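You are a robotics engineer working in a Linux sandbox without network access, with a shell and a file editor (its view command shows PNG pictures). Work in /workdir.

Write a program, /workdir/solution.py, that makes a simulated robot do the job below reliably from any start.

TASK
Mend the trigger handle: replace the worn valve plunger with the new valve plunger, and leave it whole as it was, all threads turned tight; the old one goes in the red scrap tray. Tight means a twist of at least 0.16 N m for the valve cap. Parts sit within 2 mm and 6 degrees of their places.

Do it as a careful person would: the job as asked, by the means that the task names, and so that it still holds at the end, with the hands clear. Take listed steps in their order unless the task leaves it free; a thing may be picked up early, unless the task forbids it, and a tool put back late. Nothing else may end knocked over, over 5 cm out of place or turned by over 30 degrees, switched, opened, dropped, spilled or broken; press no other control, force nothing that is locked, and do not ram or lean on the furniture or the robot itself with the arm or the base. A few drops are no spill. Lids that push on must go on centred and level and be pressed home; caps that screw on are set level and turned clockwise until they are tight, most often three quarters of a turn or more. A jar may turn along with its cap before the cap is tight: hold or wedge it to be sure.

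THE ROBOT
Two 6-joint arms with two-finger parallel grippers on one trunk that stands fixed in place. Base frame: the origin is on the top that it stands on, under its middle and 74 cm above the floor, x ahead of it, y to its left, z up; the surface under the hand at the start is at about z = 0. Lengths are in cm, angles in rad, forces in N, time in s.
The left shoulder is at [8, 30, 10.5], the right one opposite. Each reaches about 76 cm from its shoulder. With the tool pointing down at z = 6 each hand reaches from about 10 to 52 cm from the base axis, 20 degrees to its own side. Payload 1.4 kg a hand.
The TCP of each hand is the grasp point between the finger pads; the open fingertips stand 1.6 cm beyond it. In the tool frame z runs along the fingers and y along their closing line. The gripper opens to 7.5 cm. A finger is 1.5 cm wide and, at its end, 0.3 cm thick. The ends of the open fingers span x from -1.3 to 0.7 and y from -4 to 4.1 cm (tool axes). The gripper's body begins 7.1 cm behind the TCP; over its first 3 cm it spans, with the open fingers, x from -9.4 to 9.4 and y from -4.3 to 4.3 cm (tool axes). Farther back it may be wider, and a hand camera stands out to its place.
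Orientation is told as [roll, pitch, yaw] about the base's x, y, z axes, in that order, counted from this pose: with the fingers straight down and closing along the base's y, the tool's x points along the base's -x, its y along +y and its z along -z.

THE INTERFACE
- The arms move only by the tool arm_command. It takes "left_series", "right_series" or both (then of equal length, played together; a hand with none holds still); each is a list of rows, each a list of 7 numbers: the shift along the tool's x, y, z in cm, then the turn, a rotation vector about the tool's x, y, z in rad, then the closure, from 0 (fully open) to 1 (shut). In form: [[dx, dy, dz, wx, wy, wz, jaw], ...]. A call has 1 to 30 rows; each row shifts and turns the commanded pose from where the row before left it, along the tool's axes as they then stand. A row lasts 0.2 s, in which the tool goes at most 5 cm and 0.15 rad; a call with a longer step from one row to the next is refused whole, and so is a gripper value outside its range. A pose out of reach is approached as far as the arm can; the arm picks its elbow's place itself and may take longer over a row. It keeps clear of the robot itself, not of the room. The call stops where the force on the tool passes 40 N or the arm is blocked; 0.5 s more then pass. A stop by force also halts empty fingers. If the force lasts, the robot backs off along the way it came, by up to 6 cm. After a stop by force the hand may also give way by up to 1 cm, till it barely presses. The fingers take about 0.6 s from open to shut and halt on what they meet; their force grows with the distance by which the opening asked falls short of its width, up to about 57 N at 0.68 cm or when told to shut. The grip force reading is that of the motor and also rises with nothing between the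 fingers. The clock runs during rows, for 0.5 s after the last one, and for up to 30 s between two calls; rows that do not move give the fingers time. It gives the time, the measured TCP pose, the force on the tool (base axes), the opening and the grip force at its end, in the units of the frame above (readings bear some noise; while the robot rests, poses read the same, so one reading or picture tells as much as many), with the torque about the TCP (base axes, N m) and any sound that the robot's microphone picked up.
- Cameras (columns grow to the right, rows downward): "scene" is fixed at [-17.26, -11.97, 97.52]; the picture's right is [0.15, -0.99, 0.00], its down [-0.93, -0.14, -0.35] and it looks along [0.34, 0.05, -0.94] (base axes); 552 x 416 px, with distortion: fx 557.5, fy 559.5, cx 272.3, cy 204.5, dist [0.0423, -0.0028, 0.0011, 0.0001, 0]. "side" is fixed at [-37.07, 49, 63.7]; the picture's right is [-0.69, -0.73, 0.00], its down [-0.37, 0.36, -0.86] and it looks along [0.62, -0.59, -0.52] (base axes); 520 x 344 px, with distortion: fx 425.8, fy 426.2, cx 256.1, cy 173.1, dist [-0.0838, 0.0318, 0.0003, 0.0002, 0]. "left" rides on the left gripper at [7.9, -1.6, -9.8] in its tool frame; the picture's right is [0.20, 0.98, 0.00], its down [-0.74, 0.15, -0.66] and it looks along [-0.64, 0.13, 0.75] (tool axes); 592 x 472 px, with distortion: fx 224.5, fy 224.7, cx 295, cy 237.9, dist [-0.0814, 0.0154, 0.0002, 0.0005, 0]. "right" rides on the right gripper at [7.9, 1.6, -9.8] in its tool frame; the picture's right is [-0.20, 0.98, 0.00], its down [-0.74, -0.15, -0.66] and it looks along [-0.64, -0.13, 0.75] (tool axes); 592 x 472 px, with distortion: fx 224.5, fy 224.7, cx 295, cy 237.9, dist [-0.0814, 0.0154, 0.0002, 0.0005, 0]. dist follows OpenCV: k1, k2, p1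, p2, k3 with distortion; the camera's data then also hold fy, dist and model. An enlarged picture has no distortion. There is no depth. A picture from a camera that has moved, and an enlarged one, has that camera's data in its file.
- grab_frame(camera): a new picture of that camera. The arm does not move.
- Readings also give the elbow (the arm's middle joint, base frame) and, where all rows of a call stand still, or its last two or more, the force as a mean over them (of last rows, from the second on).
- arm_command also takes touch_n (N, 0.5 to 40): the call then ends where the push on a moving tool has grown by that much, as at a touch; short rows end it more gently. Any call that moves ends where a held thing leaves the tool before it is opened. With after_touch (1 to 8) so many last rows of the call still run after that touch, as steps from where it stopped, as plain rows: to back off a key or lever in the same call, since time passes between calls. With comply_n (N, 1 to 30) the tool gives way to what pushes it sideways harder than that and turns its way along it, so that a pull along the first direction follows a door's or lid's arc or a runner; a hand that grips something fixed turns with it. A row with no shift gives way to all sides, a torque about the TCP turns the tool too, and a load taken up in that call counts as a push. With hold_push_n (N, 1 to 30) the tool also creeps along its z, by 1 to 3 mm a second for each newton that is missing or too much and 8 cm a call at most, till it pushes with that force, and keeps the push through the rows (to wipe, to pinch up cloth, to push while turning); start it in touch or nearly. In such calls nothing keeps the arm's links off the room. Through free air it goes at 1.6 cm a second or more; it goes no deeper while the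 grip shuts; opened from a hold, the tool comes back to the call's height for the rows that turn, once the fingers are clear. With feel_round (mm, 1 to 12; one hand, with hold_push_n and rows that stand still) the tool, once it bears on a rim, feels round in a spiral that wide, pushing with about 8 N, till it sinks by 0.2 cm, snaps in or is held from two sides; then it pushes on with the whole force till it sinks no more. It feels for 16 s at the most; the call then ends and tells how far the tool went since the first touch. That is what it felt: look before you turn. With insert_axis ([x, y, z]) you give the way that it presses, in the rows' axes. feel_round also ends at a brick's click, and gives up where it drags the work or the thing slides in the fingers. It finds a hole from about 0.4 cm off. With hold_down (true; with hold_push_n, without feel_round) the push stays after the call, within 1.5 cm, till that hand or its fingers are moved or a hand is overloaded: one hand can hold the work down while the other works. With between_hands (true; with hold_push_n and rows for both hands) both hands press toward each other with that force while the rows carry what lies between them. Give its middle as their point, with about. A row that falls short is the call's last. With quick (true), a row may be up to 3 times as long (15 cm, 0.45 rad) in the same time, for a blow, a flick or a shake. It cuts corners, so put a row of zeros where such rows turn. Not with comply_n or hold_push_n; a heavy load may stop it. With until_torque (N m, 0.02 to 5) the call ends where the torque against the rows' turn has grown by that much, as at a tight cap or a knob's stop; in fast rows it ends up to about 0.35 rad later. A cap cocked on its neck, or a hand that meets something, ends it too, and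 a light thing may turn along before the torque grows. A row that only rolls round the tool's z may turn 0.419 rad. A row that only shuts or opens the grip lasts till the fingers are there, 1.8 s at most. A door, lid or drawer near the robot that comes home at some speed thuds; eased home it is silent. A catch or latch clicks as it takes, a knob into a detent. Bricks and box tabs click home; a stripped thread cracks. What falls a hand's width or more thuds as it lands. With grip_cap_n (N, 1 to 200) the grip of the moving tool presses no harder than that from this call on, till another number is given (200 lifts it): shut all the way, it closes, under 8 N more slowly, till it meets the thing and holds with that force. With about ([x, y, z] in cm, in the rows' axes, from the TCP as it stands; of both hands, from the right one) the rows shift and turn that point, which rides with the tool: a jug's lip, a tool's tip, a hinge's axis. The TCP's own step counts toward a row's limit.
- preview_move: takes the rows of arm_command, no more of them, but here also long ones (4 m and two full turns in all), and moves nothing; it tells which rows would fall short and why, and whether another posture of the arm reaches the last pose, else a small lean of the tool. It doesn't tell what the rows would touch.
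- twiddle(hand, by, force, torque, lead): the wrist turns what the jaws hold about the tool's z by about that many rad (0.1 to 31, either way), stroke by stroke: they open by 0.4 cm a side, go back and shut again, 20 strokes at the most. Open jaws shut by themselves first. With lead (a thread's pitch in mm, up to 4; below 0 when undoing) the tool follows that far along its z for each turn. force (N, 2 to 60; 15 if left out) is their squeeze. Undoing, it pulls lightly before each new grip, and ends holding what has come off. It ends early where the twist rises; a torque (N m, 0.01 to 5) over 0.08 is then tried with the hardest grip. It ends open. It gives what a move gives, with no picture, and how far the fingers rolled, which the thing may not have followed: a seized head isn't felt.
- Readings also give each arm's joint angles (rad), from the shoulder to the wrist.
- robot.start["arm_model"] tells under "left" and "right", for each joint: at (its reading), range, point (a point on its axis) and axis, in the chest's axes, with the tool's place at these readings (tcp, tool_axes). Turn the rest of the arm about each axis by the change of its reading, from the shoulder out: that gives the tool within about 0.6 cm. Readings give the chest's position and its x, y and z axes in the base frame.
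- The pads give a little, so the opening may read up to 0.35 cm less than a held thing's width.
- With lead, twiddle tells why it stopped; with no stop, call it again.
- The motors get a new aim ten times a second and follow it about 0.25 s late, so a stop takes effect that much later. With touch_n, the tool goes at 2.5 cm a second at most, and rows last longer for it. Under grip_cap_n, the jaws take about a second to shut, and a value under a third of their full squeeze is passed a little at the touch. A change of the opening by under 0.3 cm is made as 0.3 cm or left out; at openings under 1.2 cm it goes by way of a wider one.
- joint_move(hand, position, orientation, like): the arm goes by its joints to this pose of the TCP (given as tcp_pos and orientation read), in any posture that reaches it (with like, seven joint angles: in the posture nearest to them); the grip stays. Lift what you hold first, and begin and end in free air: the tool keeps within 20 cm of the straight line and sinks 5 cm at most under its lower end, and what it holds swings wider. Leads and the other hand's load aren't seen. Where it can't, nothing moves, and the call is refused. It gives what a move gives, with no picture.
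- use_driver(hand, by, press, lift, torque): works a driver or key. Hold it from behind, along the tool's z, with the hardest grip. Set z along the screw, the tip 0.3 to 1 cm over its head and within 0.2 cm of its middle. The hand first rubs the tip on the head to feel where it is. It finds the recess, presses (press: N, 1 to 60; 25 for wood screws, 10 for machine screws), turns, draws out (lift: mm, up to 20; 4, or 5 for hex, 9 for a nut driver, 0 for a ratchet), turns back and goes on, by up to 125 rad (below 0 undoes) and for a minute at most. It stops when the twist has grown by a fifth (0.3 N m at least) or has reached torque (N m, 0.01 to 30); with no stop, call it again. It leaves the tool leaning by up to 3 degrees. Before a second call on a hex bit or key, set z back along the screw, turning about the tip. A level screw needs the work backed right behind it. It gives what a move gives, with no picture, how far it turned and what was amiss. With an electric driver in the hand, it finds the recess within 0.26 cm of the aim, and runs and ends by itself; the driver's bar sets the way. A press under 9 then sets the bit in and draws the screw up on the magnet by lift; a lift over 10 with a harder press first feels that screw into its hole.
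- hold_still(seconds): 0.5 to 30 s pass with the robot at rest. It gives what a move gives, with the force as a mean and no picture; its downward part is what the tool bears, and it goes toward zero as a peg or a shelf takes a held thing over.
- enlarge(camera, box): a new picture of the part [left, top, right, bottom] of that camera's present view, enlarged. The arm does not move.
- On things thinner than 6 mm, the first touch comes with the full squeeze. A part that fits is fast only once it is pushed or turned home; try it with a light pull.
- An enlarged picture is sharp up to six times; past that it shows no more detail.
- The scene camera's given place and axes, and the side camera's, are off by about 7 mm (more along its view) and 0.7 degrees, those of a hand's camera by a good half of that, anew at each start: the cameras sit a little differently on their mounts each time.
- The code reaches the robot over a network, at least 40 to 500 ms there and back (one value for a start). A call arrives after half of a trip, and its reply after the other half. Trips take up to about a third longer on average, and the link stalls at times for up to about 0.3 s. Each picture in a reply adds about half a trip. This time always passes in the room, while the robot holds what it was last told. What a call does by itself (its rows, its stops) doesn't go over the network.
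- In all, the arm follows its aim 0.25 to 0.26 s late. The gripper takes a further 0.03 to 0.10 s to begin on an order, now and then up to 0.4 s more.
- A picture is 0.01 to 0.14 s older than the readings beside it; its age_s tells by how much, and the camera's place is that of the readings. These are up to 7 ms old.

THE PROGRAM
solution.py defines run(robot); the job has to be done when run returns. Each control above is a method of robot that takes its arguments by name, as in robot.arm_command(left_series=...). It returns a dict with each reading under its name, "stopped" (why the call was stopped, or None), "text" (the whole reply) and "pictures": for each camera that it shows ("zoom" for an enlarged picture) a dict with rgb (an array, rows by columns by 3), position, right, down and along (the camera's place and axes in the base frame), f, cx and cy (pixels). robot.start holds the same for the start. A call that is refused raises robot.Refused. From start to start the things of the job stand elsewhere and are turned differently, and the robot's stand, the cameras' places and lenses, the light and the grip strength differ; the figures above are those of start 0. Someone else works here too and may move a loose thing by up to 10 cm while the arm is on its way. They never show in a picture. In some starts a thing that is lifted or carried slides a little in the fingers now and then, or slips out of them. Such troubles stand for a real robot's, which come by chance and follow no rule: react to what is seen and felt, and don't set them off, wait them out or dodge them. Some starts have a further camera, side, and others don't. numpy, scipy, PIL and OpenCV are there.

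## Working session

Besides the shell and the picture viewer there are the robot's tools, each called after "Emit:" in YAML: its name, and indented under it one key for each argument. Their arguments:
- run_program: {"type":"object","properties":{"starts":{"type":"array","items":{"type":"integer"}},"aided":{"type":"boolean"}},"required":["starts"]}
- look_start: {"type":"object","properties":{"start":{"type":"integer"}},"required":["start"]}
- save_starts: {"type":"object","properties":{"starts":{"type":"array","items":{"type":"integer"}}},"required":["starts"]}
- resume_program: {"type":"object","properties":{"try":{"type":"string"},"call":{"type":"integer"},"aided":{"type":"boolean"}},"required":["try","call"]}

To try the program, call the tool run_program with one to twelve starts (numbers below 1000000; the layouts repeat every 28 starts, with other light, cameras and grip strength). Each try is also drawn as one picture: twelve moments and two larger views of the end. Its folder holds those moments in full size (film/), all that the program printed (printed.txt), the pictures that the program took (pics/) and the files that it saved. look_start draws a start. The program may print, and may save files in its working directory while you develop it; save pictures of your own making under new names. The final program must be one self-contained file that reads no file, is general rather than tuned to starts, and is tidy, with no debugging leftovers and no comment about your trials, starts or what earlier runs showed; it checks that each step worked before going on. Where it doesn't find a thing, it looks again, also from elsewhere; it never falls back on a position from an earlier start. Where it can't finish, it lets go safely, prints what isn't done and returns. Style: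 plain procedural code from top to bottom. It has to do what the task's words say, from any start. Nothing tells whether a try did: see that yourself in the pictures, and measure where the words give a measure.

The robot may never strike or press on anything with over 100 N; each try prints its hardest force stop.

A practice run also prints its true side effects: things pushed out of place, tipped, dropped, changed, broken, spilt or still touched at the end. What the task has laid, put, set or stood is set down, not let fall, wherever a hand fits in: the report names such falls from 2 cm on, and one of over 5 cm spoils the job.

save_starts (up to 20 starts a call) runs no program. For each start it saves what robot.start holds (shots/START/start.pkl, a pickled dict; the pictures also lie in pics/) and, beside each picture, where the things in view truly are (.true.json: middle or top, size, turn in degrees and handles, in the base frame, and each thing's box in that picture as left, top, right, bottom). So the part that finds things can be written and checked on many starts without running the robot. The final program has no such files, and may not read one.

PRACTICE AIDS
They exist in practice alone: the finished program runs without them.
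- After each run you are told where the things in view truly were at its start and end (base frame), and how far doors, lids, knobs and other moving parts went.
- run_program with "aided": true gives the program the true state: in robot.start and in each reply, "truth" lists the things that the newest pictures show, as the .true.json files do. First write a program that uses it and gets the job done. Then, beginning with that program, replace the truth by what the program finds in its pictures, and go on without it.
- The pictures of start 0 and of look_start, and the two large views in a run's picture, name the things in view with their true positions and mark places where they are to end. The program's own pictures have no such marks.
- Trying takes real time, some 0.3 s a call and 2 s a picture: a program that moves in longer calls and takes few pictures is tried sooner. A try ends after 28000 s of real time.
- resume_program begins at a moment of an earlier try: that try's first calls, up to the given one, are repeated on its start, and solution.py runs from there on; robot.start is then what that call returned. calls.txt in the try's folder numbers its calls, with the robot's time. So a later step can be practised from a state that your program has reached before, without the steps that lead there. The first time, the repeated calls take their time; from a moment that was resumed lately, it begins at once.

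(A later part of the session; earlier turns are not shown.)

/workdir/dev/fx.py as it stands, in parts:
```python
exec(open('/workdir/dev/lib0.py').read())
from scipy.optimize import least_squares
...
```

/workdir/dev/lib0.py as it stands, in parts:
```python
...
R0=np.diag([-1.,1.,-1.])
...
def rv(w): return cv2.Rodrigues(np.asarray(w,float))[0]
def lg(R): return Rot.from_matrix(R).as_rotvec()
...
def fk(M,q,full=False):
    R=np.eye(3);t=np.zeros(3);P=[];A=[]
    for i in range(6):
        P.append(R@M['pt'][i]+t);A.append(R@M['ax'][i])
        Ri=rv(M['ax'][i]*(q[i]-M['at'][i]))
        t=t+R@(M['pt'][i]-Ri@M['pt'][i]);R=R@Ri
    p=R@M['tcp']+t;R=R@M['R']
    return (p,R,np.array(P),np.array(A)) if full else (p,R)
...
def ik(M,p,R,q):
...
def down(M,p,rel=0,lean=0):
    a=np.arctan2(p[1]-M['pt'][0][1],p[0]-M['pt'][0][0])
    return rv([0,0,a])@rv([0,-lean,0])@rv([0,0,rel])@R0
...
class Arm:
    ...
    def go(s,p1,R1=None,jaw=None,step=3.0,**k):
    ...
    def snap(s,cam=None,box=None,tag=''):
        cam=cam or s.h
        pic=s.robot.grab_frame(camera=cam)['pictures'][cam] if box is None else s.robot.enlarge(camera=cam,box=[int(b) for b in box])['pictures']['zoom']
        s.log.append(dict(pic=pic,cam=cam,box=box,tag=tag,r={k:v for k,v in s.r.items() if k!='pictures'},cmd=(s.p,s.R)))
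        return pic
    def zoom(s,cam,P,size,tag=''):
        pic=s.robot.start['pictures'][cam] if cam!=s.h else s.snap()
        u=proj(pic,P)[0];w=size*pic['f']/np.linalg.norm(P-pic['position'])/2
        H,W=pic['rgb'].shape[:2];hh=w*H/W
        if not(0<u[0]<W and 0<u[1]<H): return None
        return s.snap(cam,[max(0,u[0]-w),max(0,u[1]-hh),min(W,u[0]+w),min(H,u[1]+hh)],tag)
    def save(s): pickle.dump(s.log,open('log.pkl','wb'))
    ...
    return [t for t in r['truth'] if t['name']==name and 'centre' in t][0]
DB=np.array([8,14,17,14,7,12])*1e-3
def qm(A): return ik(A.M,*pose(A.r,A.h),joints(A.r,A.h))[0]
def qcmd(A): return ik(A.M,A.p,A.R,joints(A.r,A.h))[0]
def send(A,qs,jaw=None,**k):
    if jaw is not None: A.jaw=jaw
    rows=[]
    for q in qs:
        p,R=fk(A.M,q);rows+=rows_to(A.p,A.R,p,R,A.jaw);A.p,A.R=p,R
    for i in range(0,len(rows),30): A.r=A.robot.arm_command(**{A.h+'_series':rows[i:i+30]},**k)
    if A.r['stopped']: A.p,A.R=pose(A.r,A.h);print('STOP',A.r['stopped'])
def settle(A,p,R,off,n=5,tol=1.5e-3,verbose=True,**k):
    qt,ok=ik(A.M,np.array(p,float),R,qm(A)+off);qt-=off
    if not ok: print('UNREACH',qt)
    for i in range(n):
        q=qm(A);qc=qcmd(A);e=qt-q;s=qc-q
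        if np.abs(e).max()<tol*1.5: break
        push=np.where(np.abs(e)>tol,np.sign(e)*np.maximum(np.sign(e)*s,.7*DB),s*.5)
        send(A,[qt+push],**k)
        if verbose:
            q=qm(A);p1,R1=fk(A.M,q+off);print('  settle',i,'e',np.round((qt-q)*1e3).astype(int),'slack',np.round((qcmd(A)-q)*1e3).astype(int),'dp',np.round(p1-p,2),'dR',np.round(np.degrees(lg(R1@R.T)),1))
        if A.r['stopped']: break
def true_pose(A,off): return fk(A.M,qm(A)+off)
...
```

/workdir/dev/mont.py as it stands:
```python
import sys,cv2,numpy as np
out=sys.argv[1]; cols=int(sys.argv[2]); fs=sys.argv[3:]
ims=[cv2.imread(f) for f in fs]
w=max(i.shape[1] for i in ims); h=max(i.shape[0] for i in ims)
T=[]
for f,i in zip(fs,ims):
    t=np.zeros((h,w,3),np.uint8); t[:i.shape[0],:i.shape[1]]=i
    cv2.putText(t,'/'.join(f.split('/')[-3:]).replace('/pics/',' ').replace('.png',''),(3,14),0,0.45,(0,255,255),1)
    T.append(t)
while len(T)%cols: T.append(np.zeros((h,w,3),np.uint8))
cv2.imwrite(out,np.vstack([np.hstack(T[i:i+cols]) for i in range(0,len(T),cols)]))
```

Emit:
run_program:
  starts: [13]
  aided: true

```text
start 13: the program ran to its end; ended at 61 s after 24 calls; force stops 0; side effects: th cap is still touched; picture: runs/006_start13/film.png
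truly, at the start (base frame, cm): new valve plunger middle [45.1, -22.8, 2.3], turned -139.0 degrees; valve cap middle [39.2, -24.4, 7.6], turned 135.0 degrees; red scrap tray top [60.5, -31.2, 0.4], turned 98.0 degrees; red scrap tray middle [60.5, -31.2, 1.5], turned 98.0 degrees; leaflet middle [24.3, -55.1, 13.3], turned 140.0 degrees; spares board middle [24.4, -6.0, 0.8], turned 135.0 degrees
truly, at the end (base frame, cm): new valve plunger middle [45.1, -22.8, 2.3], turned -139.0 degrees; valve cap middle [39.2, -24.4, 7.6], turned 143.0 degrees; red scrap tray top [60.5, -31.2, 0.4], turned 98.0 degrees; red scrap tray middle [60.5, -31.2, 1.5], turned 98.0 degrees; spares board middle [24.4, -6.0, 0.8], turned 135.0 degrees; leaflet middle [24.3, -55.1, 13.3], turned 140.0 degrees
go [ 39.82 -29.34  13.09] err [-0.08  0.05 -0.54] [ 0.001  0.115 -0.   ] F [-5.2, 1.2, -4.0] gap 7.5 
  settle 0 e [ -6 -18  -8  -4   4  39] slack [  0 -28   4 -13   9  48] dp [-0.29  0.05 -0.72] dR [0.  1.7 2.6]
  settle 1 e [ -2  10  -8   9   4 -30] slack [ -7 -18 -20  -5  13  18] dp [0.02 0.26 0.13] dR [ 0.3 -0.6 -1.6]
  settle 2 e [ -2   8  -2   2  -3 -12] slack [ -9  18 -22  12  10 -20] dp [-0.01  0.06  0.2 ] dR [-0.1 -0.5 -0.6]
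  settle 3 e [ 1  0  5 -5  0  4] slack [ -9  18 -17   7  -5 -16] dp [-0.   -0.04  0.1 ] dR [-0.   0.   0.2]
  settle 4 e [ 2  1  4 -1  0  4] slack [ -2  10  16 -10  -2  12] dp [ 0.07 -0.07  0.11] dR [ 0.1 -0.2  0.1]
  settle 5 e [-3  1  3 -2  0  4] slack [ 3  6 19 -7 -1 16] dp [-0.    0.08  0.1 ] dR [ 0.  -0.1  0.4]
  settle 6 e [ 1  0  5 -3 -2 -1] slack [ -4   3  23 -13  -2  16] dp [ 0.04 -0.07  0.09] dR [-0.1 -0.1 -0.1]
  settle 0 e [  1   3 -16 -18  -1  -1] slack [ -1   4   7 -30  -5   7] dp [-0.83 -0.16 -0.17] dR [-0.3  1.8 -0.1]
  settle 1 e [  1   2 -11  16  -1   1] slack [  1  12 -23 -15  -3   5] dp [ 0.1  -0.05 -0.23] dR [ 0.  -0.4 -0. ]
  settle 2 e [-1  2  2  6 -1  1] slack [  0  15 -21  16  -3   3] dp [0.21 0.04 0.1 ] dR [ 0.  -0.6  0.1]
  settle 3 e [-2  2  1  2 -2  0] slack [-2 17 13 18 -3  2] dp [0.07 0.03 0.09] dR [-0.1 -0.3  0.1]
  settle 4 e [ 2 -2  3 -3  1  1] slack [-3 15 10 14 -4  2] dp [ 0.   -0.07  0.02] dR [ 0.   0.1 -0.1]
  settle 5 e [-1  0  2 -1 -1  1] slack [  4 -10  14 -11  -3   2] dp [0.03 0.03 0.05] dR [-0.  -0.1  0.1]
>> ['clock: 55.0', 'fingers rolled: -0.052', 'strokes: 1', 'stopped: the grip shut on nothing'] true [ 39.139 -24.389   7.742] [-1.749  0.86  45.379] F [-4.1, 0.0, -0.8] T [-0.11, -0.67, -0.03] gap 3.1 56.4
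>> ['clock: 57.7', 'fingers rolled: 0.0', 'strokes: 0', 'stopped: the jaws are shut, and hold nothing'] true [ 39.2   -24.326   7.733] [-1.873  0.756 45.607] F [6.2, 0.6, 2.8] T [0.03, -0.03, -0.07] gap 3.1 28.4
>> ['clock: 60.3', 'fingers rolled: 0.0', 'strokes: 0', 'stopped: the jaws are shut, and hold nothing'] true [ 39.199 -24.327   7.732] [-1.763  0.69  45.493] F [5.8, 0.8, 3.9] T [0.04, 0.08, -0.07] gap 3.1 28.6
```

```bash
cd /workdir; cat runs/006_start13/calls.txt | tr '\n' ';'; python3 dev/mont.py dev/m.png 3 $(ls runs/006_start13/pics/*.png | tail -n +5 | head -6)
```

```text
1 0.9 s arm_command;2 2.0 s arm_command;3 3.0 s arm_command;4 4.1 s arm_command;5 5.2 s arm_command;6 6.1 s arm_command;7 7.1 s arm_command;8 8.1 s arm_command;9 8.3 s grab_frame;10 8.7 s enlarge;11 10.0 s arm_command;12 11.0 s arm_command;13 12.1 s arm_command;14 13.0 s arm_command;15 14.0 s arm_command;16 14.9 s arm_command;17 15.2 s grab_frame;18 15.6 s enlarge;19 55.0 s twiddle;20 55.3 s enlarge;21 57.7 s twiddle;22 57.9 s enlarge;23 60.3 s twiddle;24 60.6 s enlarge;
```

View /workdir/dev/m.png

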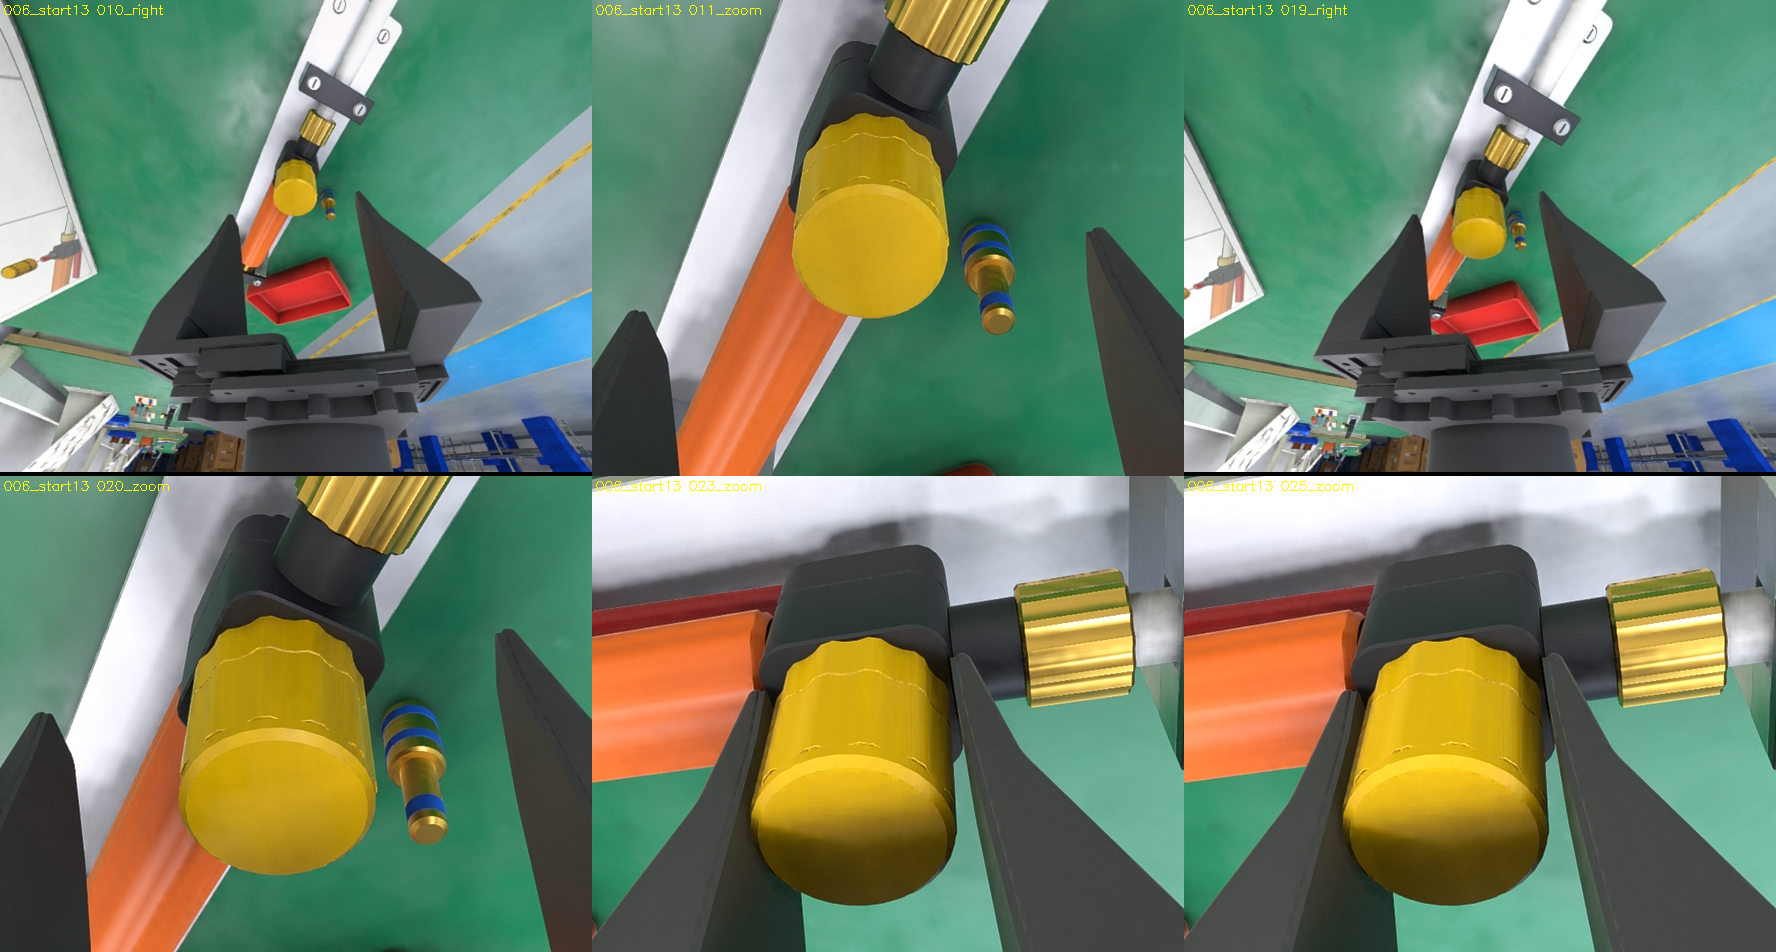

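```bash
cd /workdir; python3 - <<'E'
s=open('dev/lib0.py').read()
s=s.replace("def send(A,qs,jaw=None,**k):","def send(A,qs,jaw=None,rest=2,**k):").replace("    for i in range(0,len(rows),30): A.r=A.robot","    rows+=[[0,0,0,0,0,0,float(A.jaw)]]*rest\n    for i in range(0,len(rows),30): A.r=A.robot")
s=s.replace("np.sign(e)*np.maximum(np.sign(e)*s,.7*DB)","np.sign(e)*np.clip(np.sign(e)*s,.8*DB,1.8*DB)")
s+='''
def path(A,poses,off,jaw=None,bias=0,**k):
    q=qm(A);s=qcmd(A)-q;qs=[]
    for p,R in poses:
        q1=ik(A.M,np.array(p,float),R,q+off)[0]-off;s=np.clip(s+4*(q1-q),-DB,DB);q=q1;qs.append(q+s+bias)
    send(A,qs,jaw,**k)
def line(A,p1,off,R=None,step=.5,**k):
    p,R_=true_pose(A,off);R=R_ if R is None else R;n=int(np.linalg.norm(p1-p)/step)+1
    path(A,[(p+(p1-p)*(i+1)/n,R) for i in range(n)],off,**k)
def grip(A,jaw,**k):
    A.jaw=jaw;A.r=A.robot.arm_command(**{A.h+'_series':[[0,0,0,0,0,0,float(jaw)]]*2},**k)
def st(A,off,tag):
    p,R=true_pose(A,off);r=A.r
    print(tag.ljust(10),'t',r['clock'],'true',np.round(p,2),np.round(np.degrees(Rot.from_matrix(R@R0).as_euler('xyz')),1),'slack',np.round((qcmd(A)-qm(A))*1e3).astype(int),'F',r[A.h+'_wrist_force'],'T',r[A.h+'_torque'],'gap',r[A.h+'_finger_gap'],r[A.h+'_gripper_force'],r['stopped'] or '',[l for l in r['text'].split('\\n') if not l.startswith(('left_','right_','chest','clock'))] or '')
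'''
open('dev/lib0.py','w').write(s)
E
cat dev/lib0.py > solution.py; cat >> solution.py <<'E'
def run(robot):
    off=np.radians([0.787,0.225,-1.056,0.536,0.662,-4.61])
    A=Arm(robot,'right');M=A.M;C=np.array([39.2,-24.4,0])
    p=C+[0,0,12.5];a=1.3;R=down(M,p,-a)
    A.go(A.p+[0,0,1]);settle(A,p,R,off,3)
    z=8.9
    line(A,C+[0,0,z],off,R);st(A,off,'down')
    for i in range(8):
        settle(A,C+[0,0,z],down(M,p,-a),off,3,verbose=False);st(A,off,'ready')
        grip(A,1,grip_cap_n=35);st(A,off,'grip')
        path(A,[(C+[0,0,z],down(M,p,x)) for x in np.linspace(-a,a,25)[1:]],off);st(A,off,'turned')
        p0,R=true_pose(A,off)
        path(A,[(p0+[0,0,dz],R) for dz in (.3,.6,.9)],off);st(A,off,'pull')
        if true_pose(A,off)[0][2]-p0[2]>.5: break
        send(A,[qm(A)]);grip(A,.35);st(A,off,'open');A.snap(box=[220,150,380,280])
        path(A,[(C+[0,0,z],down(M,p,x)) for x in np.linspace(a,-a,20)[1:]],off);st(A,off,'back')
    A.snap(box=[220,150,380,280])
    line(A,C+[0,0,13.5],off,R);st(A,off,'lift')
    A.snap();A.snap(box=[220,130,380,260]);A.zoom('side',C+[0,0,9],14);A.zoom('scene',C+[0,0,9],14)
    A.save();print(A.r['truth'])
E
```

```text
(no output)
```

Emit:
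run_program:
  starts: [13]
  aided: true

```text
start 13: the program ran to its end; ended at 216 s after 94 calls; force stops 0; side effects: th cap is still touched; picture: runs/007_start13/film.png
truly, at the start (base frame, cm): new valve plunger middle [45.1, -22.8, 2.3], turned -139.0 degrees; valve cap middle [39.2, -24.4, 7.6], turned 135.0 degrees; red scrap tray top [60.5, -31.2, 0.4], turned 98.0 degrees; red scrap tray middle [60.5, -31.2, 1.5], turned 98.0 degrees; leaflet middle [24.3, -55.1, 13.3], turned 140.0 degrees; spares board middle [24.4, -6.0, 0.8], turned 135.0 degrees
truly, at the end (base frame, cm): new valve plunger middle [45.1, -22.8, 2.3], turned -139.0 degrees; valve spring middle [39.3, -24.4, 7.5], turned 134.0 degrees; valve cap middle [39.4, -24.4, 12.7], turned -126.0 degrees; worn valve plunger middle [39.2, -24.4, 6.3], turned 135.0 degrees; red scrap tray top [60.5, -31.2, 0.4], turned 98.0 degrees; red scrap tray middle [60.5, -31.2, 1.5], turned 98.0 degrees; spares board middle [24.4, -6.0, 0.8], turned 135.0 degrees; leaflet middle [24.3, -55.1, 13.3], turned 140.0 degrees
24.36   8.76] [ 0.5 -0.1 84. ] slack [  8 -17 -46  41   8  -8] F [-6.8, -3.6, -11.0] T [-0.01, -0.27, -0.12] gap 2.91 33.1  ["right joints allow a turn about the tool's z of: [3.316, -0.873]"]
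open       t 187.5 true [ 39.37 -24.47   8.66] [ 0.5 -0.1 83.7] slack [ 4 -3  0  4  0 -1] F [-2.9, 0.0, -0.9] T [0.03, -0.07, -0.08] gap 4.93 0.1  ["right joints allow a turn about the tool's z of: [3.316, -0.873]"]
back       t 197.4 true [ 39.43 -24.46   8.34] [ -1.    0.6 -64.6] slack [ -5 -44  33 -19   9  20] F [8.7, 1.3, 2.6] T [0.03, 0.03, 0.06] gap 4.93 0.1  ["right joints allow a turn about the tool's z of: [0.698, -3.491]"]
ready      t 201.5 true [ 39.26 -24.29   8.55] [ -0.6   0.4 -64.7] slack [  4 -41  19   4   8  23] F [4.6, -0.5, -0.4] T [0.08, -0.07, 0.11] gap 4.93 0.1  ["right joints allow a turn about the tool's z of: [0.698, -3.491]"]
grip       t 203.5 true [ 39.38 -24.24   8.54] [ -0.2   0.3 -64.9] slack [  3 -38  16  12   9  19] F [3.3, 0.3, 0.0] T [0.11, -0.02, 0.06] gap 2.9 32.6  ["right joints allow a turn about the tool's z of: [0.698, -3.491]"]
turned     t 209.7 true [ 39.43 -24.42   8.51] [ 0.2  0.  84.3] slack [ 11 -27  19  -7   8  -6] F [7.1, 2.1, 3.4] T [-0.03, -0.08, -0.1] gap 2.9 31.9  ["right joints allow a turn about the tool's z of: [3.316, -0.873]"]
pull       t 211.4 true [ 39.46 -24.47   9.17] [ 0.5  0.1 84.7] slack [  9 -19 -20  17   7   3] F [-3.6, -0.7, -4.2] T [0.01, -0.06, -0.09] gap 2.9 32.1  ["right joints allow a turn about the tool's z of: [3.316, -0.873]"]
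lift       t 214.8 true [ 39.39 -24.42  13.  ] [ 0.8  0.3 84.7] slack [ 10 -28 -18  19   6  21] F [-1.8, -0.9, -4.4] T [0.07, -0.08, 0.05] gap 2.9 31.9  ["right joints allow a turn about the tool's z of: [3.316, -0.873]"]
[{'name': 'new valve plunger', 'centre': [45.1, -22.8, 2.3], 'size': [1.5, 1.5, 4.5], 'yaw': -139.0, 'tilt': 0, 'foot_top_z': [0.0, 4.5]}, {'name': 'valve cap', 'centre': [39.4, -24.4, 12.7], 'size': [3.0, 3.0, 3.2], 'yaw': -126.0, 'tilt': 1, 'foot_top_z': [11.1, 14.3]}, {'name': 'red scrap tray', 'top': [60.5, -31.2, 0.4], 'size': [13.4, 9.4], 'yaw': 98.0}, {'name': 'red scrap tray', 'centre': [60.5, -31.2, 1.5], 'size': [14.0, 10.0, 3.0], 'yaw': 98.0, 'tilt': 0, 'foot_top_z': [0.0, 3.0]}, {'name': 'spares board', 'centre': [24.4, -6.0, 0.8], 'size': [7.2, 6.0, 1.5], 'yaw': 135.0, 'tilt': 0, 'foot_top_z': [0.0, 1.5]}, {'name': 'leaflet', 'centre': [24.3, -55.1, 13.3], 'size': [42.0, 19.3, 26.5], 'yaw': 140.0, 'tilt': 0, 'foot_top_z': [0.0, 26.5]}]
```

```bash
cd /workdir; d=$(ls -d runs/* | tail -1); cut -c1-200 $d/printed.txt | head -30; python3 dev/mont.py dev/m.png 3 $(ls $d/pics/*.png | tail -n 6)
```

```text
go [ 39.82 -29.34  13.09] err [-0.09  0.05 -0.54] [ 0.001  0.115 -0.   ] F [-5.2, 1.2, -4.1] gap 7.5 
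  settle 0 e [  4 -13   0  -1   4  13] slack [ 10 -24  13 -13   9  23] dp [-0.05 -0.09 -0.4 ] dR [0.2 0.9 0.5]
  settle 1 e [-4  7 -2  1  1 -7] slack [  7 -17   4  -5  11  15] dp [-0.04  0.16  0.19] dR [ 0.1 -0.4 -0.2]
  settle 2 e [ 2  7 -2  0  1  0] slack [ -4  18 -15  -3   7 -10] dp [-0.04 -0.05  0.19] dR [ 0.1 -0.3 -0.1]
down       t 9.8 true [ 39.07 -24.38   8.94] [  0.2  -0.1 -64.9] slack [ 3 23  6 -8  8 -8] F [-0.5, 0.5, 3.7] T [0.06, 0.09, -0.07] gap 7.5 0.0  ["right joints allow a turn about the tool's z of: [0.6
ready      t 13.9 true [ 39.28 -24.43   9.03] [  0.1  -0.  -65. ] slack [  1   6  18 -14   8  -3] F [3.4, 1.5, 2.6] T [0.05, 0.1, -0.04] gap 7.5 0.0  ["right joints allow a turn about the tool's z of:
grip       t 16.7 true [ 39.48 -24.37   8.95] [  0.7   0.  -65.1] slack [ 2  7 15 -2 12 -4] F [2.3, 0.6, 3.8] T [-0.06, 0.07, -0.03] gap 2.91 31.3  ["right joints allow a turn about the tool's z of: [
turned     t 22.9 true [ 39.39 -24.25   9.01] [-0.2 -1.  83.5] slack [ 12 -14  24 -11  21 -18] F [7.4, 0.9, 3.4] T [0.29, -0.05, -0.12] gap 2.88 30.0  ["right joints allow a turn about the tool's z of
pull       t 24.7 true [ 39.29 -24.26   9.09] [ 0.1 -0.9 83.6] slack [  8 -17 -45  40   8 -10] F [-5.7, -2.8, -11.6] T [0.12, -0.05, -0.06] gap 2.88 29.4  ["right joints allow a turn about the tool's 
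open       t 27.4 true [ 39.38 -24.28   8.99] [-0.1 -0.9 83.4] slack [ 1 -1 -2  7  0 -3] F [1.9, 0.4, 1.3] T [0.0, 0.02, -0.03] gap 4.88 0.1  ["right joints allow a turn about the tool's z of: [3.316,
back       t 37.3 true [ 39.13 -24.4    8.48] [ -0.6   0.4 -64.8] slack [ -7 -25  13 -11  10  15] F [8.4, 0.9, 1.6] T [0.06, 0.04, 0.08] gap 4.88 0.0  ["right joints allow a turn about the tool's z of
ready      t 41.5 true [ 39.3  -24.35   9.04] [  0.2  -0.2 -64.8] slack [ -3  14 -16  11   5  -6] F [-7.6, -0.7, -2.5] T [0.07, -0.07, -0.05] gap 4.88 0.2  ["right joints allow a turn about the tool's
grip       t 43.4 true [ 39.43 -24.33   9.03] [  0.4  -0.1 -64.8] slack [ -2  10 -11  11   8  -5] F [-7.0, 0.1, 0.0] T [0.09, -0.16, -0.08] gap 2.9 33.2  ["right joints allow a turn about the tool's z
turned     t 49.6 true [ 39.37 -24.41   9.05] [-0.4 -0.2 83.4] slack [ 11 -15  25 -14   8 -22] F [7.2, 0.6, 5.0] T [0.23, 0.07, -0.12] gap 2.91 33.5  ["right joints allow a turn about the tool's z of:
pull       t 51.4 true [ 39.22 -24.45   9.14] [-0.1 -0.1 83.4] slack [  8 -16 -47  40   7 -12] F [-5.3, -3.5, -11.6] T [0.05, 0.0, -0.09] gap 2.9 32.8  ["right joints allow a turn about the tool's z o
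open       t 54.1 true [ 39.36 -24.44   9.03] [-0.3 -0.2 83.3] slack [ 1 -1 -2  8  1 -1] F [3.6, 0.3, 1.2] T [0.0, 0.01, 0.05] gap 4.9 0.1  ["right joints allow a turn about the tool's z of: [3.316, -
back       t 64.1 true [ 39.12 -24.53   8.34] [ -0.7   0.3 -64.6] slack [ -5 -26  10  -8   6  20] F [4.5, -0.2, -0.1] T [0.05, 0.06, 0.1] gap 4.9 0.0  ["right joints allow a turn about the tool's z of
ready      t 68.2 true [ 39.11 -24.32   8.78] [ -0.2   0.1 -64.8] slack [  4 -14 -30  17   1   8] F [-1.9, 0.2, -2.9] T [0.0, -0.07, 0.03] gap 4.9 0.1  ["right joints allow a turn about the tool's z o
grip       t 70.0 true [ 39.37 -24.25   8.8 ] [  0.4   0.1 -65. ] slack [  4 -15 -28  25   4   6] F [-3.7, 0.1, -1.6] T [0.04, 0.12, 0.04] gap 2.91 33.2  ["right joints allow a turn about the tool's z
turned     t 76.2 true [ 39.38 -24.34   8.8 ] [-0.3 -0.1 83.5] slack [  8 -18  19  -6   7 -22] F [8.0, 0.0, 4.5] T [0.21, 0.22, -0.11] gap 2.9 32.5  ["right joints allow a turn about the tool's z of: 
pull       t 78.0 true [ 39.26 -24.37   8.85] [ 0.1  0.  83.8] slack [  8 -18 -46  40   7  -7] F [-6.7, -3.8, -10.4] T [0.02, 0.11, -0.08] gap 2.9 32.8  ["right joints allow a turn about the tool's z 
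open       t 80.7 true [ 39.36 -24.42   8.81] [-0.1 -0.1 83.7] slack [ 3 -1  0  4  1  2] F [-1.3, 0.4, 0.3] T [0.01, -0.02, 0.0] gap 4.9 0.1  ["right joints allow a turn about the tool's z of: [3.316,
back       t 90.6 true [ 39.3  -24.45   8.35] [ -0.6   0.2 -64.6] slack [ -7 -32  18  -8   3  18] F [7.9, 1.3, 1.9] T [0.0, 0.09, 0.08] gap 4.9 0.0  ["right joints allow a turn about the tool's z of: 
ready      t 94.8 true [ 39.16 -24.46   8.76] [ -0.3  -0.  -65. ] slack [ -6 -28  14 -11  -2  -6] F [7.5, 1.8, 2.1] T [0.01, 0.07, -0.06] gap 4.9 0.0  ["right joints allow a turn about the tool's z of
grip       t 96.7 true [ 39.47 -24.39   8.71] [  0.7  -0.1 -65. ] slack [ -5 -25   9   8   3  -5] F [7.9, 1.0, 1.2] T [-0.05, 0.0, -0.06] gap 2.91 32.8  ["right joints allow a turn about the tool's z 
turned     t 102.9 true [ 39.38 -24.38   8.68] [ 0.   0.3 83.4] slack [  8 -26  23 -11   3 -25] F [6.2, 0.7, 3.2] T [0.17, -0.35, -0.14] gap 2.91 32.4  ["right joints allow a turn about the tool's z o
pull       t 104.8 true [ 39.27 -24.41   8.76] [ 0.4  0.3 83.7] slack [  8 -17 -46  40   5  -5] F [-6.4, -3.5, -10.9] T [-0.02, -0.26, -0.16] gap 2.91 32.5  ["right joints allow a turn about the tool'
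open       t 107.5 true [ 39.35 -24.38   8.68] [ 0.1  0.3 83.6] slack [-1  0 -3  7 -1 -3] F [2.4, -0.6, 0.7] T [-0.01, 0.02, 0.0] gap 4.91 0.1  ["right joints allow a turn about the tool's z of: [3.31
back       t 117.5 true [ 39.34 -24.39   8.29] [ -0.8   0.3 -64.4] slack [ -9 -38  23 -12  -8  20] F [8.3, 1.5, 2.2] T [-0.08, 0.05, 0.06] gap 4.91 0.0  ["right joints allow a turn about the tool's z 
ready      t 121.6 true [ 39.24 -24.49   8.61] [ -0.4   0.  -65.1] slack [ -5 -34  -7   5  -5 -12] F [0.5, 1.8, -2.3] T [-0.04, -0.02, -0.09] gap 4.91 0.1  ["right joints allow a turn about the tool's
```

View /workdir/dev/m.png

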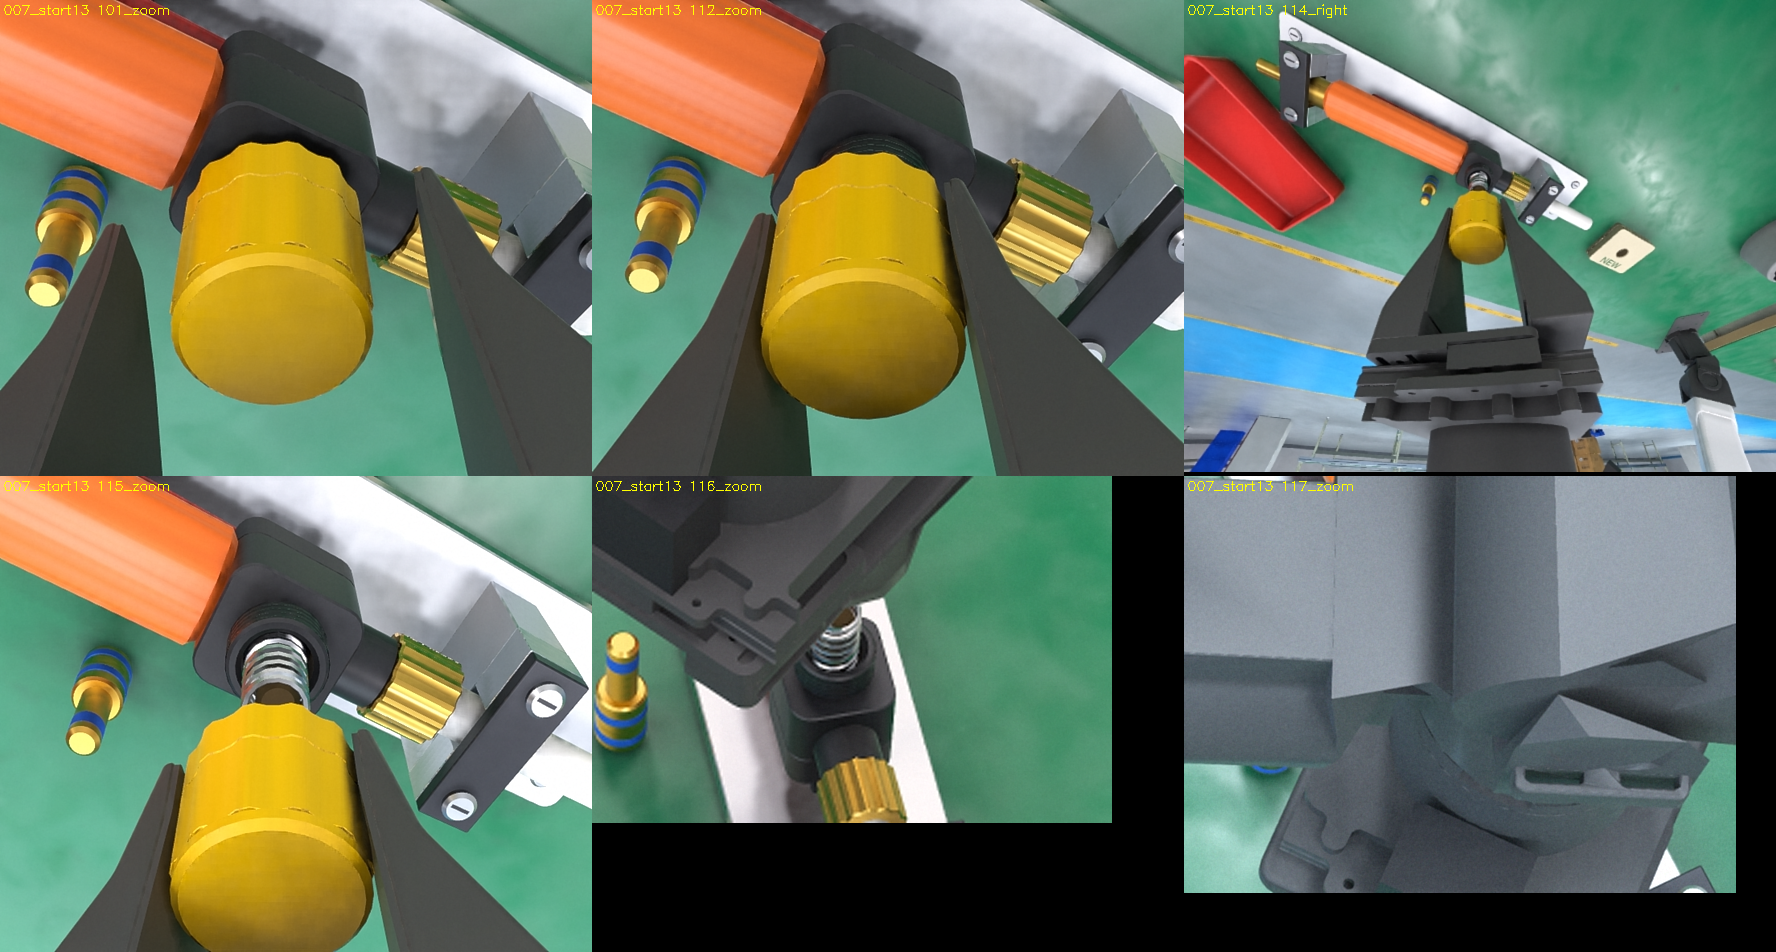

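```bash
cd /workdir
python3 - <<'E'
s=open('dev/lib0.py').read()
s=s.replace("if not l.startswith(('left_','right_','chest','clock'))","if not l.startswith(('left','right','chest','clock'))")
s=s.replace("np.sign(e)*np.clip(np.sign(e)*s,.8*DB,1.8*DB),s*.5)","CEN+np.sign(e)*np.clip(np.sign(e)*(s-CEN),.8*DB,2*DB),CEN+(s-CEN)*.5)")
s=s.replace("DB=np.array([8,14,17,14,7,12])*1e-3","DB=np.array([8,18,19,14,7,12])*1e-3;CEN=np.array([0,-10,0,0,0,0])*1e-3")
s=s.replace("s=np.clip(s+4*(q1-q),-DB,DB)","s=np.clip(s+6*(q1-q),CEN-DB,CEN+DB)")
s+='''
def move(A,p1,R1,off):
    p,R=true_pose(A,off);w=lg(R1@R.T);p1=np.array(p1,float);n=int(max(np.linalg.norm(p1-p)/2,np.linalg.norm(w)/.1))+1
    path(A,[(p+(p1-p)*(i+1)/n,rv(w*(i+1)/n)@R) for i in range(n)],off)
def tr(A,*names):
    for t in A.robot.grab_frame(camera=A.h)['truth']:
        if any(n in t['name'] for n in names) and 'centre' in t: print('     ',{k:v for k,v in t.items() if k!='box'})
def resync(A,slack):
    A.p,A.R=fk(A.M,qm(A)+np.array(slack)*1e-3)
'''
open('dev/lib0.py','w').write(s)
E
cat dev/lib0.py > solution.py; cat >> solution.py <<'E'
def run(robot):
    off=np.radians([0.787,0.225,-1.056,0.536,0.662,-4.61]);Z=np.array([0,0,1.])
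    A=Arm(robot,'right');M=A.M;C=np.array([39.2,-24.4,0]);A.r=robot.hold_still(seconds=.5);resync(A,[10,-28,-18,19,6,21]);A.jaw=1
    K=np.array([28,-27,0.]);S=np.array([23,-21,0.]);B=[220,140,380,270]
    R=down(M,K,0);move(A,K+13*Z,R,off);move(A,K+3*Z,R,off);settle(A,K+2.6*Z,R,off,3,verbose=False);A.snap(box=B)
    for z in (2.2,1.9,1.6): line(A,K+z*Z,off,R);st(A,off,'capdown')
    grip(A,.3);line(A,K+7*Z,off,R);A.snap(box=B,tag='cap');line(A,K+12*Z,off,R,step=1.5)
    R=down(M,C,0.4);move(A,C+12*Z,R,off);settle(A,C+11.5*Z,R,off,3,verbose=False);tr(A,'valve');A.snap(box=[255,150,335,214],tag='spring')
    settle(A,C+9.1*Z,R,off,5,verbose=False);st(A,off,'atspring');A.snap(box=[250,170,350,250])
    grip(A,1,grip_cap_n=12);st(A,off,'grip');A.snap(box=[250,170,350,250])
    line(A,C+10.1*Z,off,R);st(A,off,'lift');line(A,C+12.5*Z,off,R);st(A,off,'lift');tr(A,'valve');A.snap(box=[250,160,350,240],tag='springheld')
    R2=down(M,S,0);move(A,S+12.5*Z,R2,off);move(A,S+4*Z,R2,off);settle(A,S+3.4*Z,R2,off,3,verbose=False)
    for z in (3.1,2.8,2.6): line(A,S+z*Z,off,R2);st(A,off,'sprdown')
    grip(A,.6);line(A,S+6*Z,off,R2);tr(A,'spring');A.snap(box=[255,160,335,224],tag='springtable');line(A,S+12*Z,off,R2,step=1.5)
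    move(A,C+12*Z,R,off);settle(A,C+11.5*Z,R,off,3,verbose=False);A.snap(box=[255,150,335,214],tag='worn')
    settle(A,C+8.9*Z,R,off,5,verbose=False);st(A,off,'atworn')
    grip(A,1,grip_cap_n=30);st(A,off,'grip');A.snap(box=[250,170,350,250])
    for z in (9.5,10.2,11,12,13): line(A,C+z*Z,off,R);st(A,off,'pull')
    tr(A,'valve');A.snap(box=[250,150,350,230],tag='wornheld');A.zoom('side',C+[0,0,8],9)
    A.save()
E
```

```text
(no output)
```

Emit:
resume_program:
  try: "007_start13"
  call: 94
  aided: true

```text
start 13: the program crashed; ended at 308 s after 64 calls; force stops 0; side effects: th worn is still touched; picture: runs/008_start13/film.png
truly, at the start (base frame, cm): new valve plunger middle [45.1, -22.8, 2.3], turned -139.0 degrees; valve cap middle [39.2, -24.4, 7.6], turned 135.0 degrees; red scrap tray top [60.5, -31.2, 0.4], turned 98.0 degrees; red scrap tray middle [60.5, -31.2, 1.5], turned 98.0 degrees; leaflet middle [24.3, -55.1, 13.3], turned 140.0 degrees; spares board middle [24.4, -6.0, 0.8], turned 135.0 degrees
truly, at the end (base frame, cm): new valve plunger middle [45.1, -22.8, 2.3], turned -139.0 degrees; valve spring middle [23.0, -21.2, 1.3], turned 131.0 degrees; valve cap middle [28.0, -27.1, 1.6], turned 158.0 degrees; worn valve plunger middle [39.3, -24.4, 10.7], turned 132.0 degrees; red scrap tray top [60.5, -31.2, 0.4], turned 98.0 degrees; red scrap tray middle [60.5, -31.2, 1.5], turned 98.0 degrees; spares board middle [24.4, -6.0, 0.8], turned 135.0 degrees; leaflet middle [24.3, -55.1, 13.3], turned 140.0 degrees
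  22 -26   8  27] F [0.4, 1.7, 5.9] T [0.03, 0.04, -0.05] gap 1.3 14.1  
sprdown    t 276.3 true [ 22.99 -21.31   2.95] [ 0.1  0.3 28. ] slack [ 20  15  27 -34   8  25] F [-1.5, -0.6, 8.7] T [0.11, -0.01, -0.03] gap 1.3 13.7  
      {'name': 'valve spring', 'centre': [23.0, -21.2, 1.3], 'size': [1.4, 1.4, 2.6], 'yaw': 131.0, 'tilt': 0, 'foot_top_z': [0.0, 2.6]}
atworn     t 297.7 true [ 39.46 -24.44   9.1 ] [-0.3 -0.4 32.5] slack [  6 -26  27 -13  -4  25] F [7.3, 1.2, 1.2] T [-0.04, 0.05, 0.03] gap 3.01 0.0  
grip       t 299.9 true [ 39.39 -24.38   9.06] [ 0.  -0.5 32.4] slack [  7 -24  22 -11   2  24] F [6.1, 1.0, 2.7] T [-0.02, 0.01, 0.07] gap 0.77 44.0  
pull       t 301.7 true [ 39.34 -24.37   9.87] [ 0.2 -0.2 32.5] slack [ 10 -30   0   0  11  14] F [-3.2, -0.6, -4.4] T [0.02, -0.03, -0.04] gap 0.77 44.3  
pull       t 303.0 true [ 39.3  -24.44  10.53] [ 0.2 -0.1 32.5] slack [ 11 -31  -2   0  11  15] F [-3.3, -0.3, -5.1] T [0.05, -0.06, -0.02] gap 0.77 44.3  
pull       t 304.4 true [ 39.3  -24.43  11.26] [ 0.2 -0.1 32.5] slack [ 11 -31  -4   3  11  15] F [-3.4, -0.5, -5.0] T [0.04, -0.08, -0.03] gap 0.77 44.1  
pull       t 306.0 true [ 39.3  -24.38  12.28] [ 0.2 -0.3 32.5] slack [ 10 -28  -6   6  12  14] F [-2.4, -1.0, -4.1] T [0.07, -0.08, -0.06] gap 0.77 44.2  
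pull       t 307.6 true [ 39.36 -24.37  13.45] [ 0.  -0.6 32.5] slack [ 10 -11   0   4  11  14] F [-4.0, -2.1, -2.7] T [0.06, -0.03, -0.02] gap 0.77 44.0  
      {'name': 'new valve plunger', 'centre': [45.1, -22.8, 2.3], 'size': [1.5, 1.5, 4.5], 'yaw': -139.0, 'tilt': 0, 'foot_top_z': [0.0, 4.5]}
      {'name': 'valve cap', 'centre': [28.0, -27.1, 1.6], 'size': [3.0, 3.0, 3.2], 'yaw': 158.0, 'tilt': 0, 'foot_top_z': [0.0, 3.2]}
      {'name': 'worn valve plunger', 'centre': [39.3, -24.4, 10.7], 'size': [1.5, 1.5, 4.5], 'yaw': 132.0, 'tilt': 1, 'foot_top_z': [8.4, 12.9]}
Traceback (most recent call last):
  File "solution.py", line 162, in run
    tr(A,'valve');A.snap(box=[250,150,350,230],tag='wornheld');A.zoom('side',C+[0,0,8],9)
                                                               ~~~~~~^^^^^^^^^^^^^^^^^^^^
  File "solution.py", line 72, in zoom
    pic=s.robot.start['pictures'][cam] if cam!=s.h else s.snap()
        ~~~~~~~~~~~~~~~~~~~~~~~~~^^^^^
KeyError: 'side'
```

```bash
cd /workdir; d=$(ls -d runs/* | tail -1); cut -c1-200 $d/printed.txt | head -14; python3 dev/mont.py dev/m.png 3 $(ls $d/pics/*zoom.png | tail -n 10 | head -9)
```

```text
capdown    t 229.8 true [ 28.21 -27.16   2.05] [0.  0.2 8. ] slack [ 15  -7  25 -11   7  22] F [0.8, -0.6, 2.7] T [0.04, 0.07, -0.01] gap 2.9 31.8  
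capdown    t 231.2 true [ 28.19 -27.2    1.89] [-0.   0.1  8. ] slack [ 16 -35  26 -15   7  23] F [4.4, -0.3, 1.6] T [0.05, 0.1, -0.03] gap 2.9 32.8  
capdown    t 232.5 true [ 28.18 -27.17   1.88] [-0.   0.1  8.1] slack [ 14 -30  33 -28   6  24] F [6.2, -0.1, 2.9] T [0.07, 0.12, 0.01] gap 2.9 32.5  
      {'name': 'new valve plunger', 'centre': [45.1, -22.8, 2.3], 'size': [1.5, 1.5, 4.5], 'yaw': -139.0, 'tilt': 0, 'foot_top_z': [0.0, 4.5]}
      {'name': 'valve spring', 'centre': [39.3, -24.4, 7.5], 'size': [1.4, 1.4, 2.6], 'yaw': 134.0, 'tilt': 0, 'foot_top_z': [6.2, 8.8]}
      {'name': 'valve cap', 'centre': [28.0, -27.1, 1.6], 'size': [3.0, 3.0, 3.2], 'yaw': 158.0, 'tilt': 0, 'foot_top_z': [0.0, 3.2]}
      {'name': 'worn valve plunger', 'centre': [39.2, -24.4, 6.3], 'size': [1.5, 1.5, 4.5], 'yaw': 135.0, 'tilt': 0, 'foot_top_z': [4.0, 8.5]}
atspring   t 253.7 true [ 39.35 -24.54   9.19] [-0.1 -0.2 32.7] slack [ 11 -25  20   6  -1  32] F [7.1, 0.9, 2.6] T [-0.05, -0.06, 0.08] gap 5.2 0.1  
grip       t 257.8 true [ 39.23 -24.51   9.13] [-0.1 -0.1 32.6] slack [ 10 -22  14   8  -2  28] F [8.2, 1.8, 4.9] T [-0.06, 0.02, 0.04] gap 1.31 14.4  
lift       t 259.8 true [ 39.25 -24.42  10.23] [ 0.1  0.  32.7] slack [  9 -22 -11   7  -6  17] F [-4.2, -0.7, -3.9] T [-0.05, -0.06, 0.01] gap 1.31 14.2  
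lift       t 261.9 true [ 39.26 -24.53  12.7 ] [-0.1 -0.1 32.6] slack [ 11 -19 -12   8   2  17] F [-4.3, -0.1, -4.4] T [0.03, -0.08, -0.02] gap 1.3 14.3  
      {'name': 'new valve plunger', 'centre': [45.1, -22.8, 2.3], 'size': [1.5, 1.5, 4.5], 'yaw': -139.0, 'tilt': 0, 'foot_top_z': [0.0, 4.5]}
      {'name': 'valve spring', 'centre': [39.4, -24.4, 11.1], 'size': [1.4, 1.4, 2.6], 'yaw': 135.0, 'tilt': 1, 'foot_top_z': [9.7, 12.4]}
      {'name': 'valve cap', 'centre': [28.0, -27.1, 1.6], 'size': [3.0, 3.0, 3.2], 'yaw': 158.0, 'tilt': 0, 'foot_top_z': [0.0, 3.2]}
```

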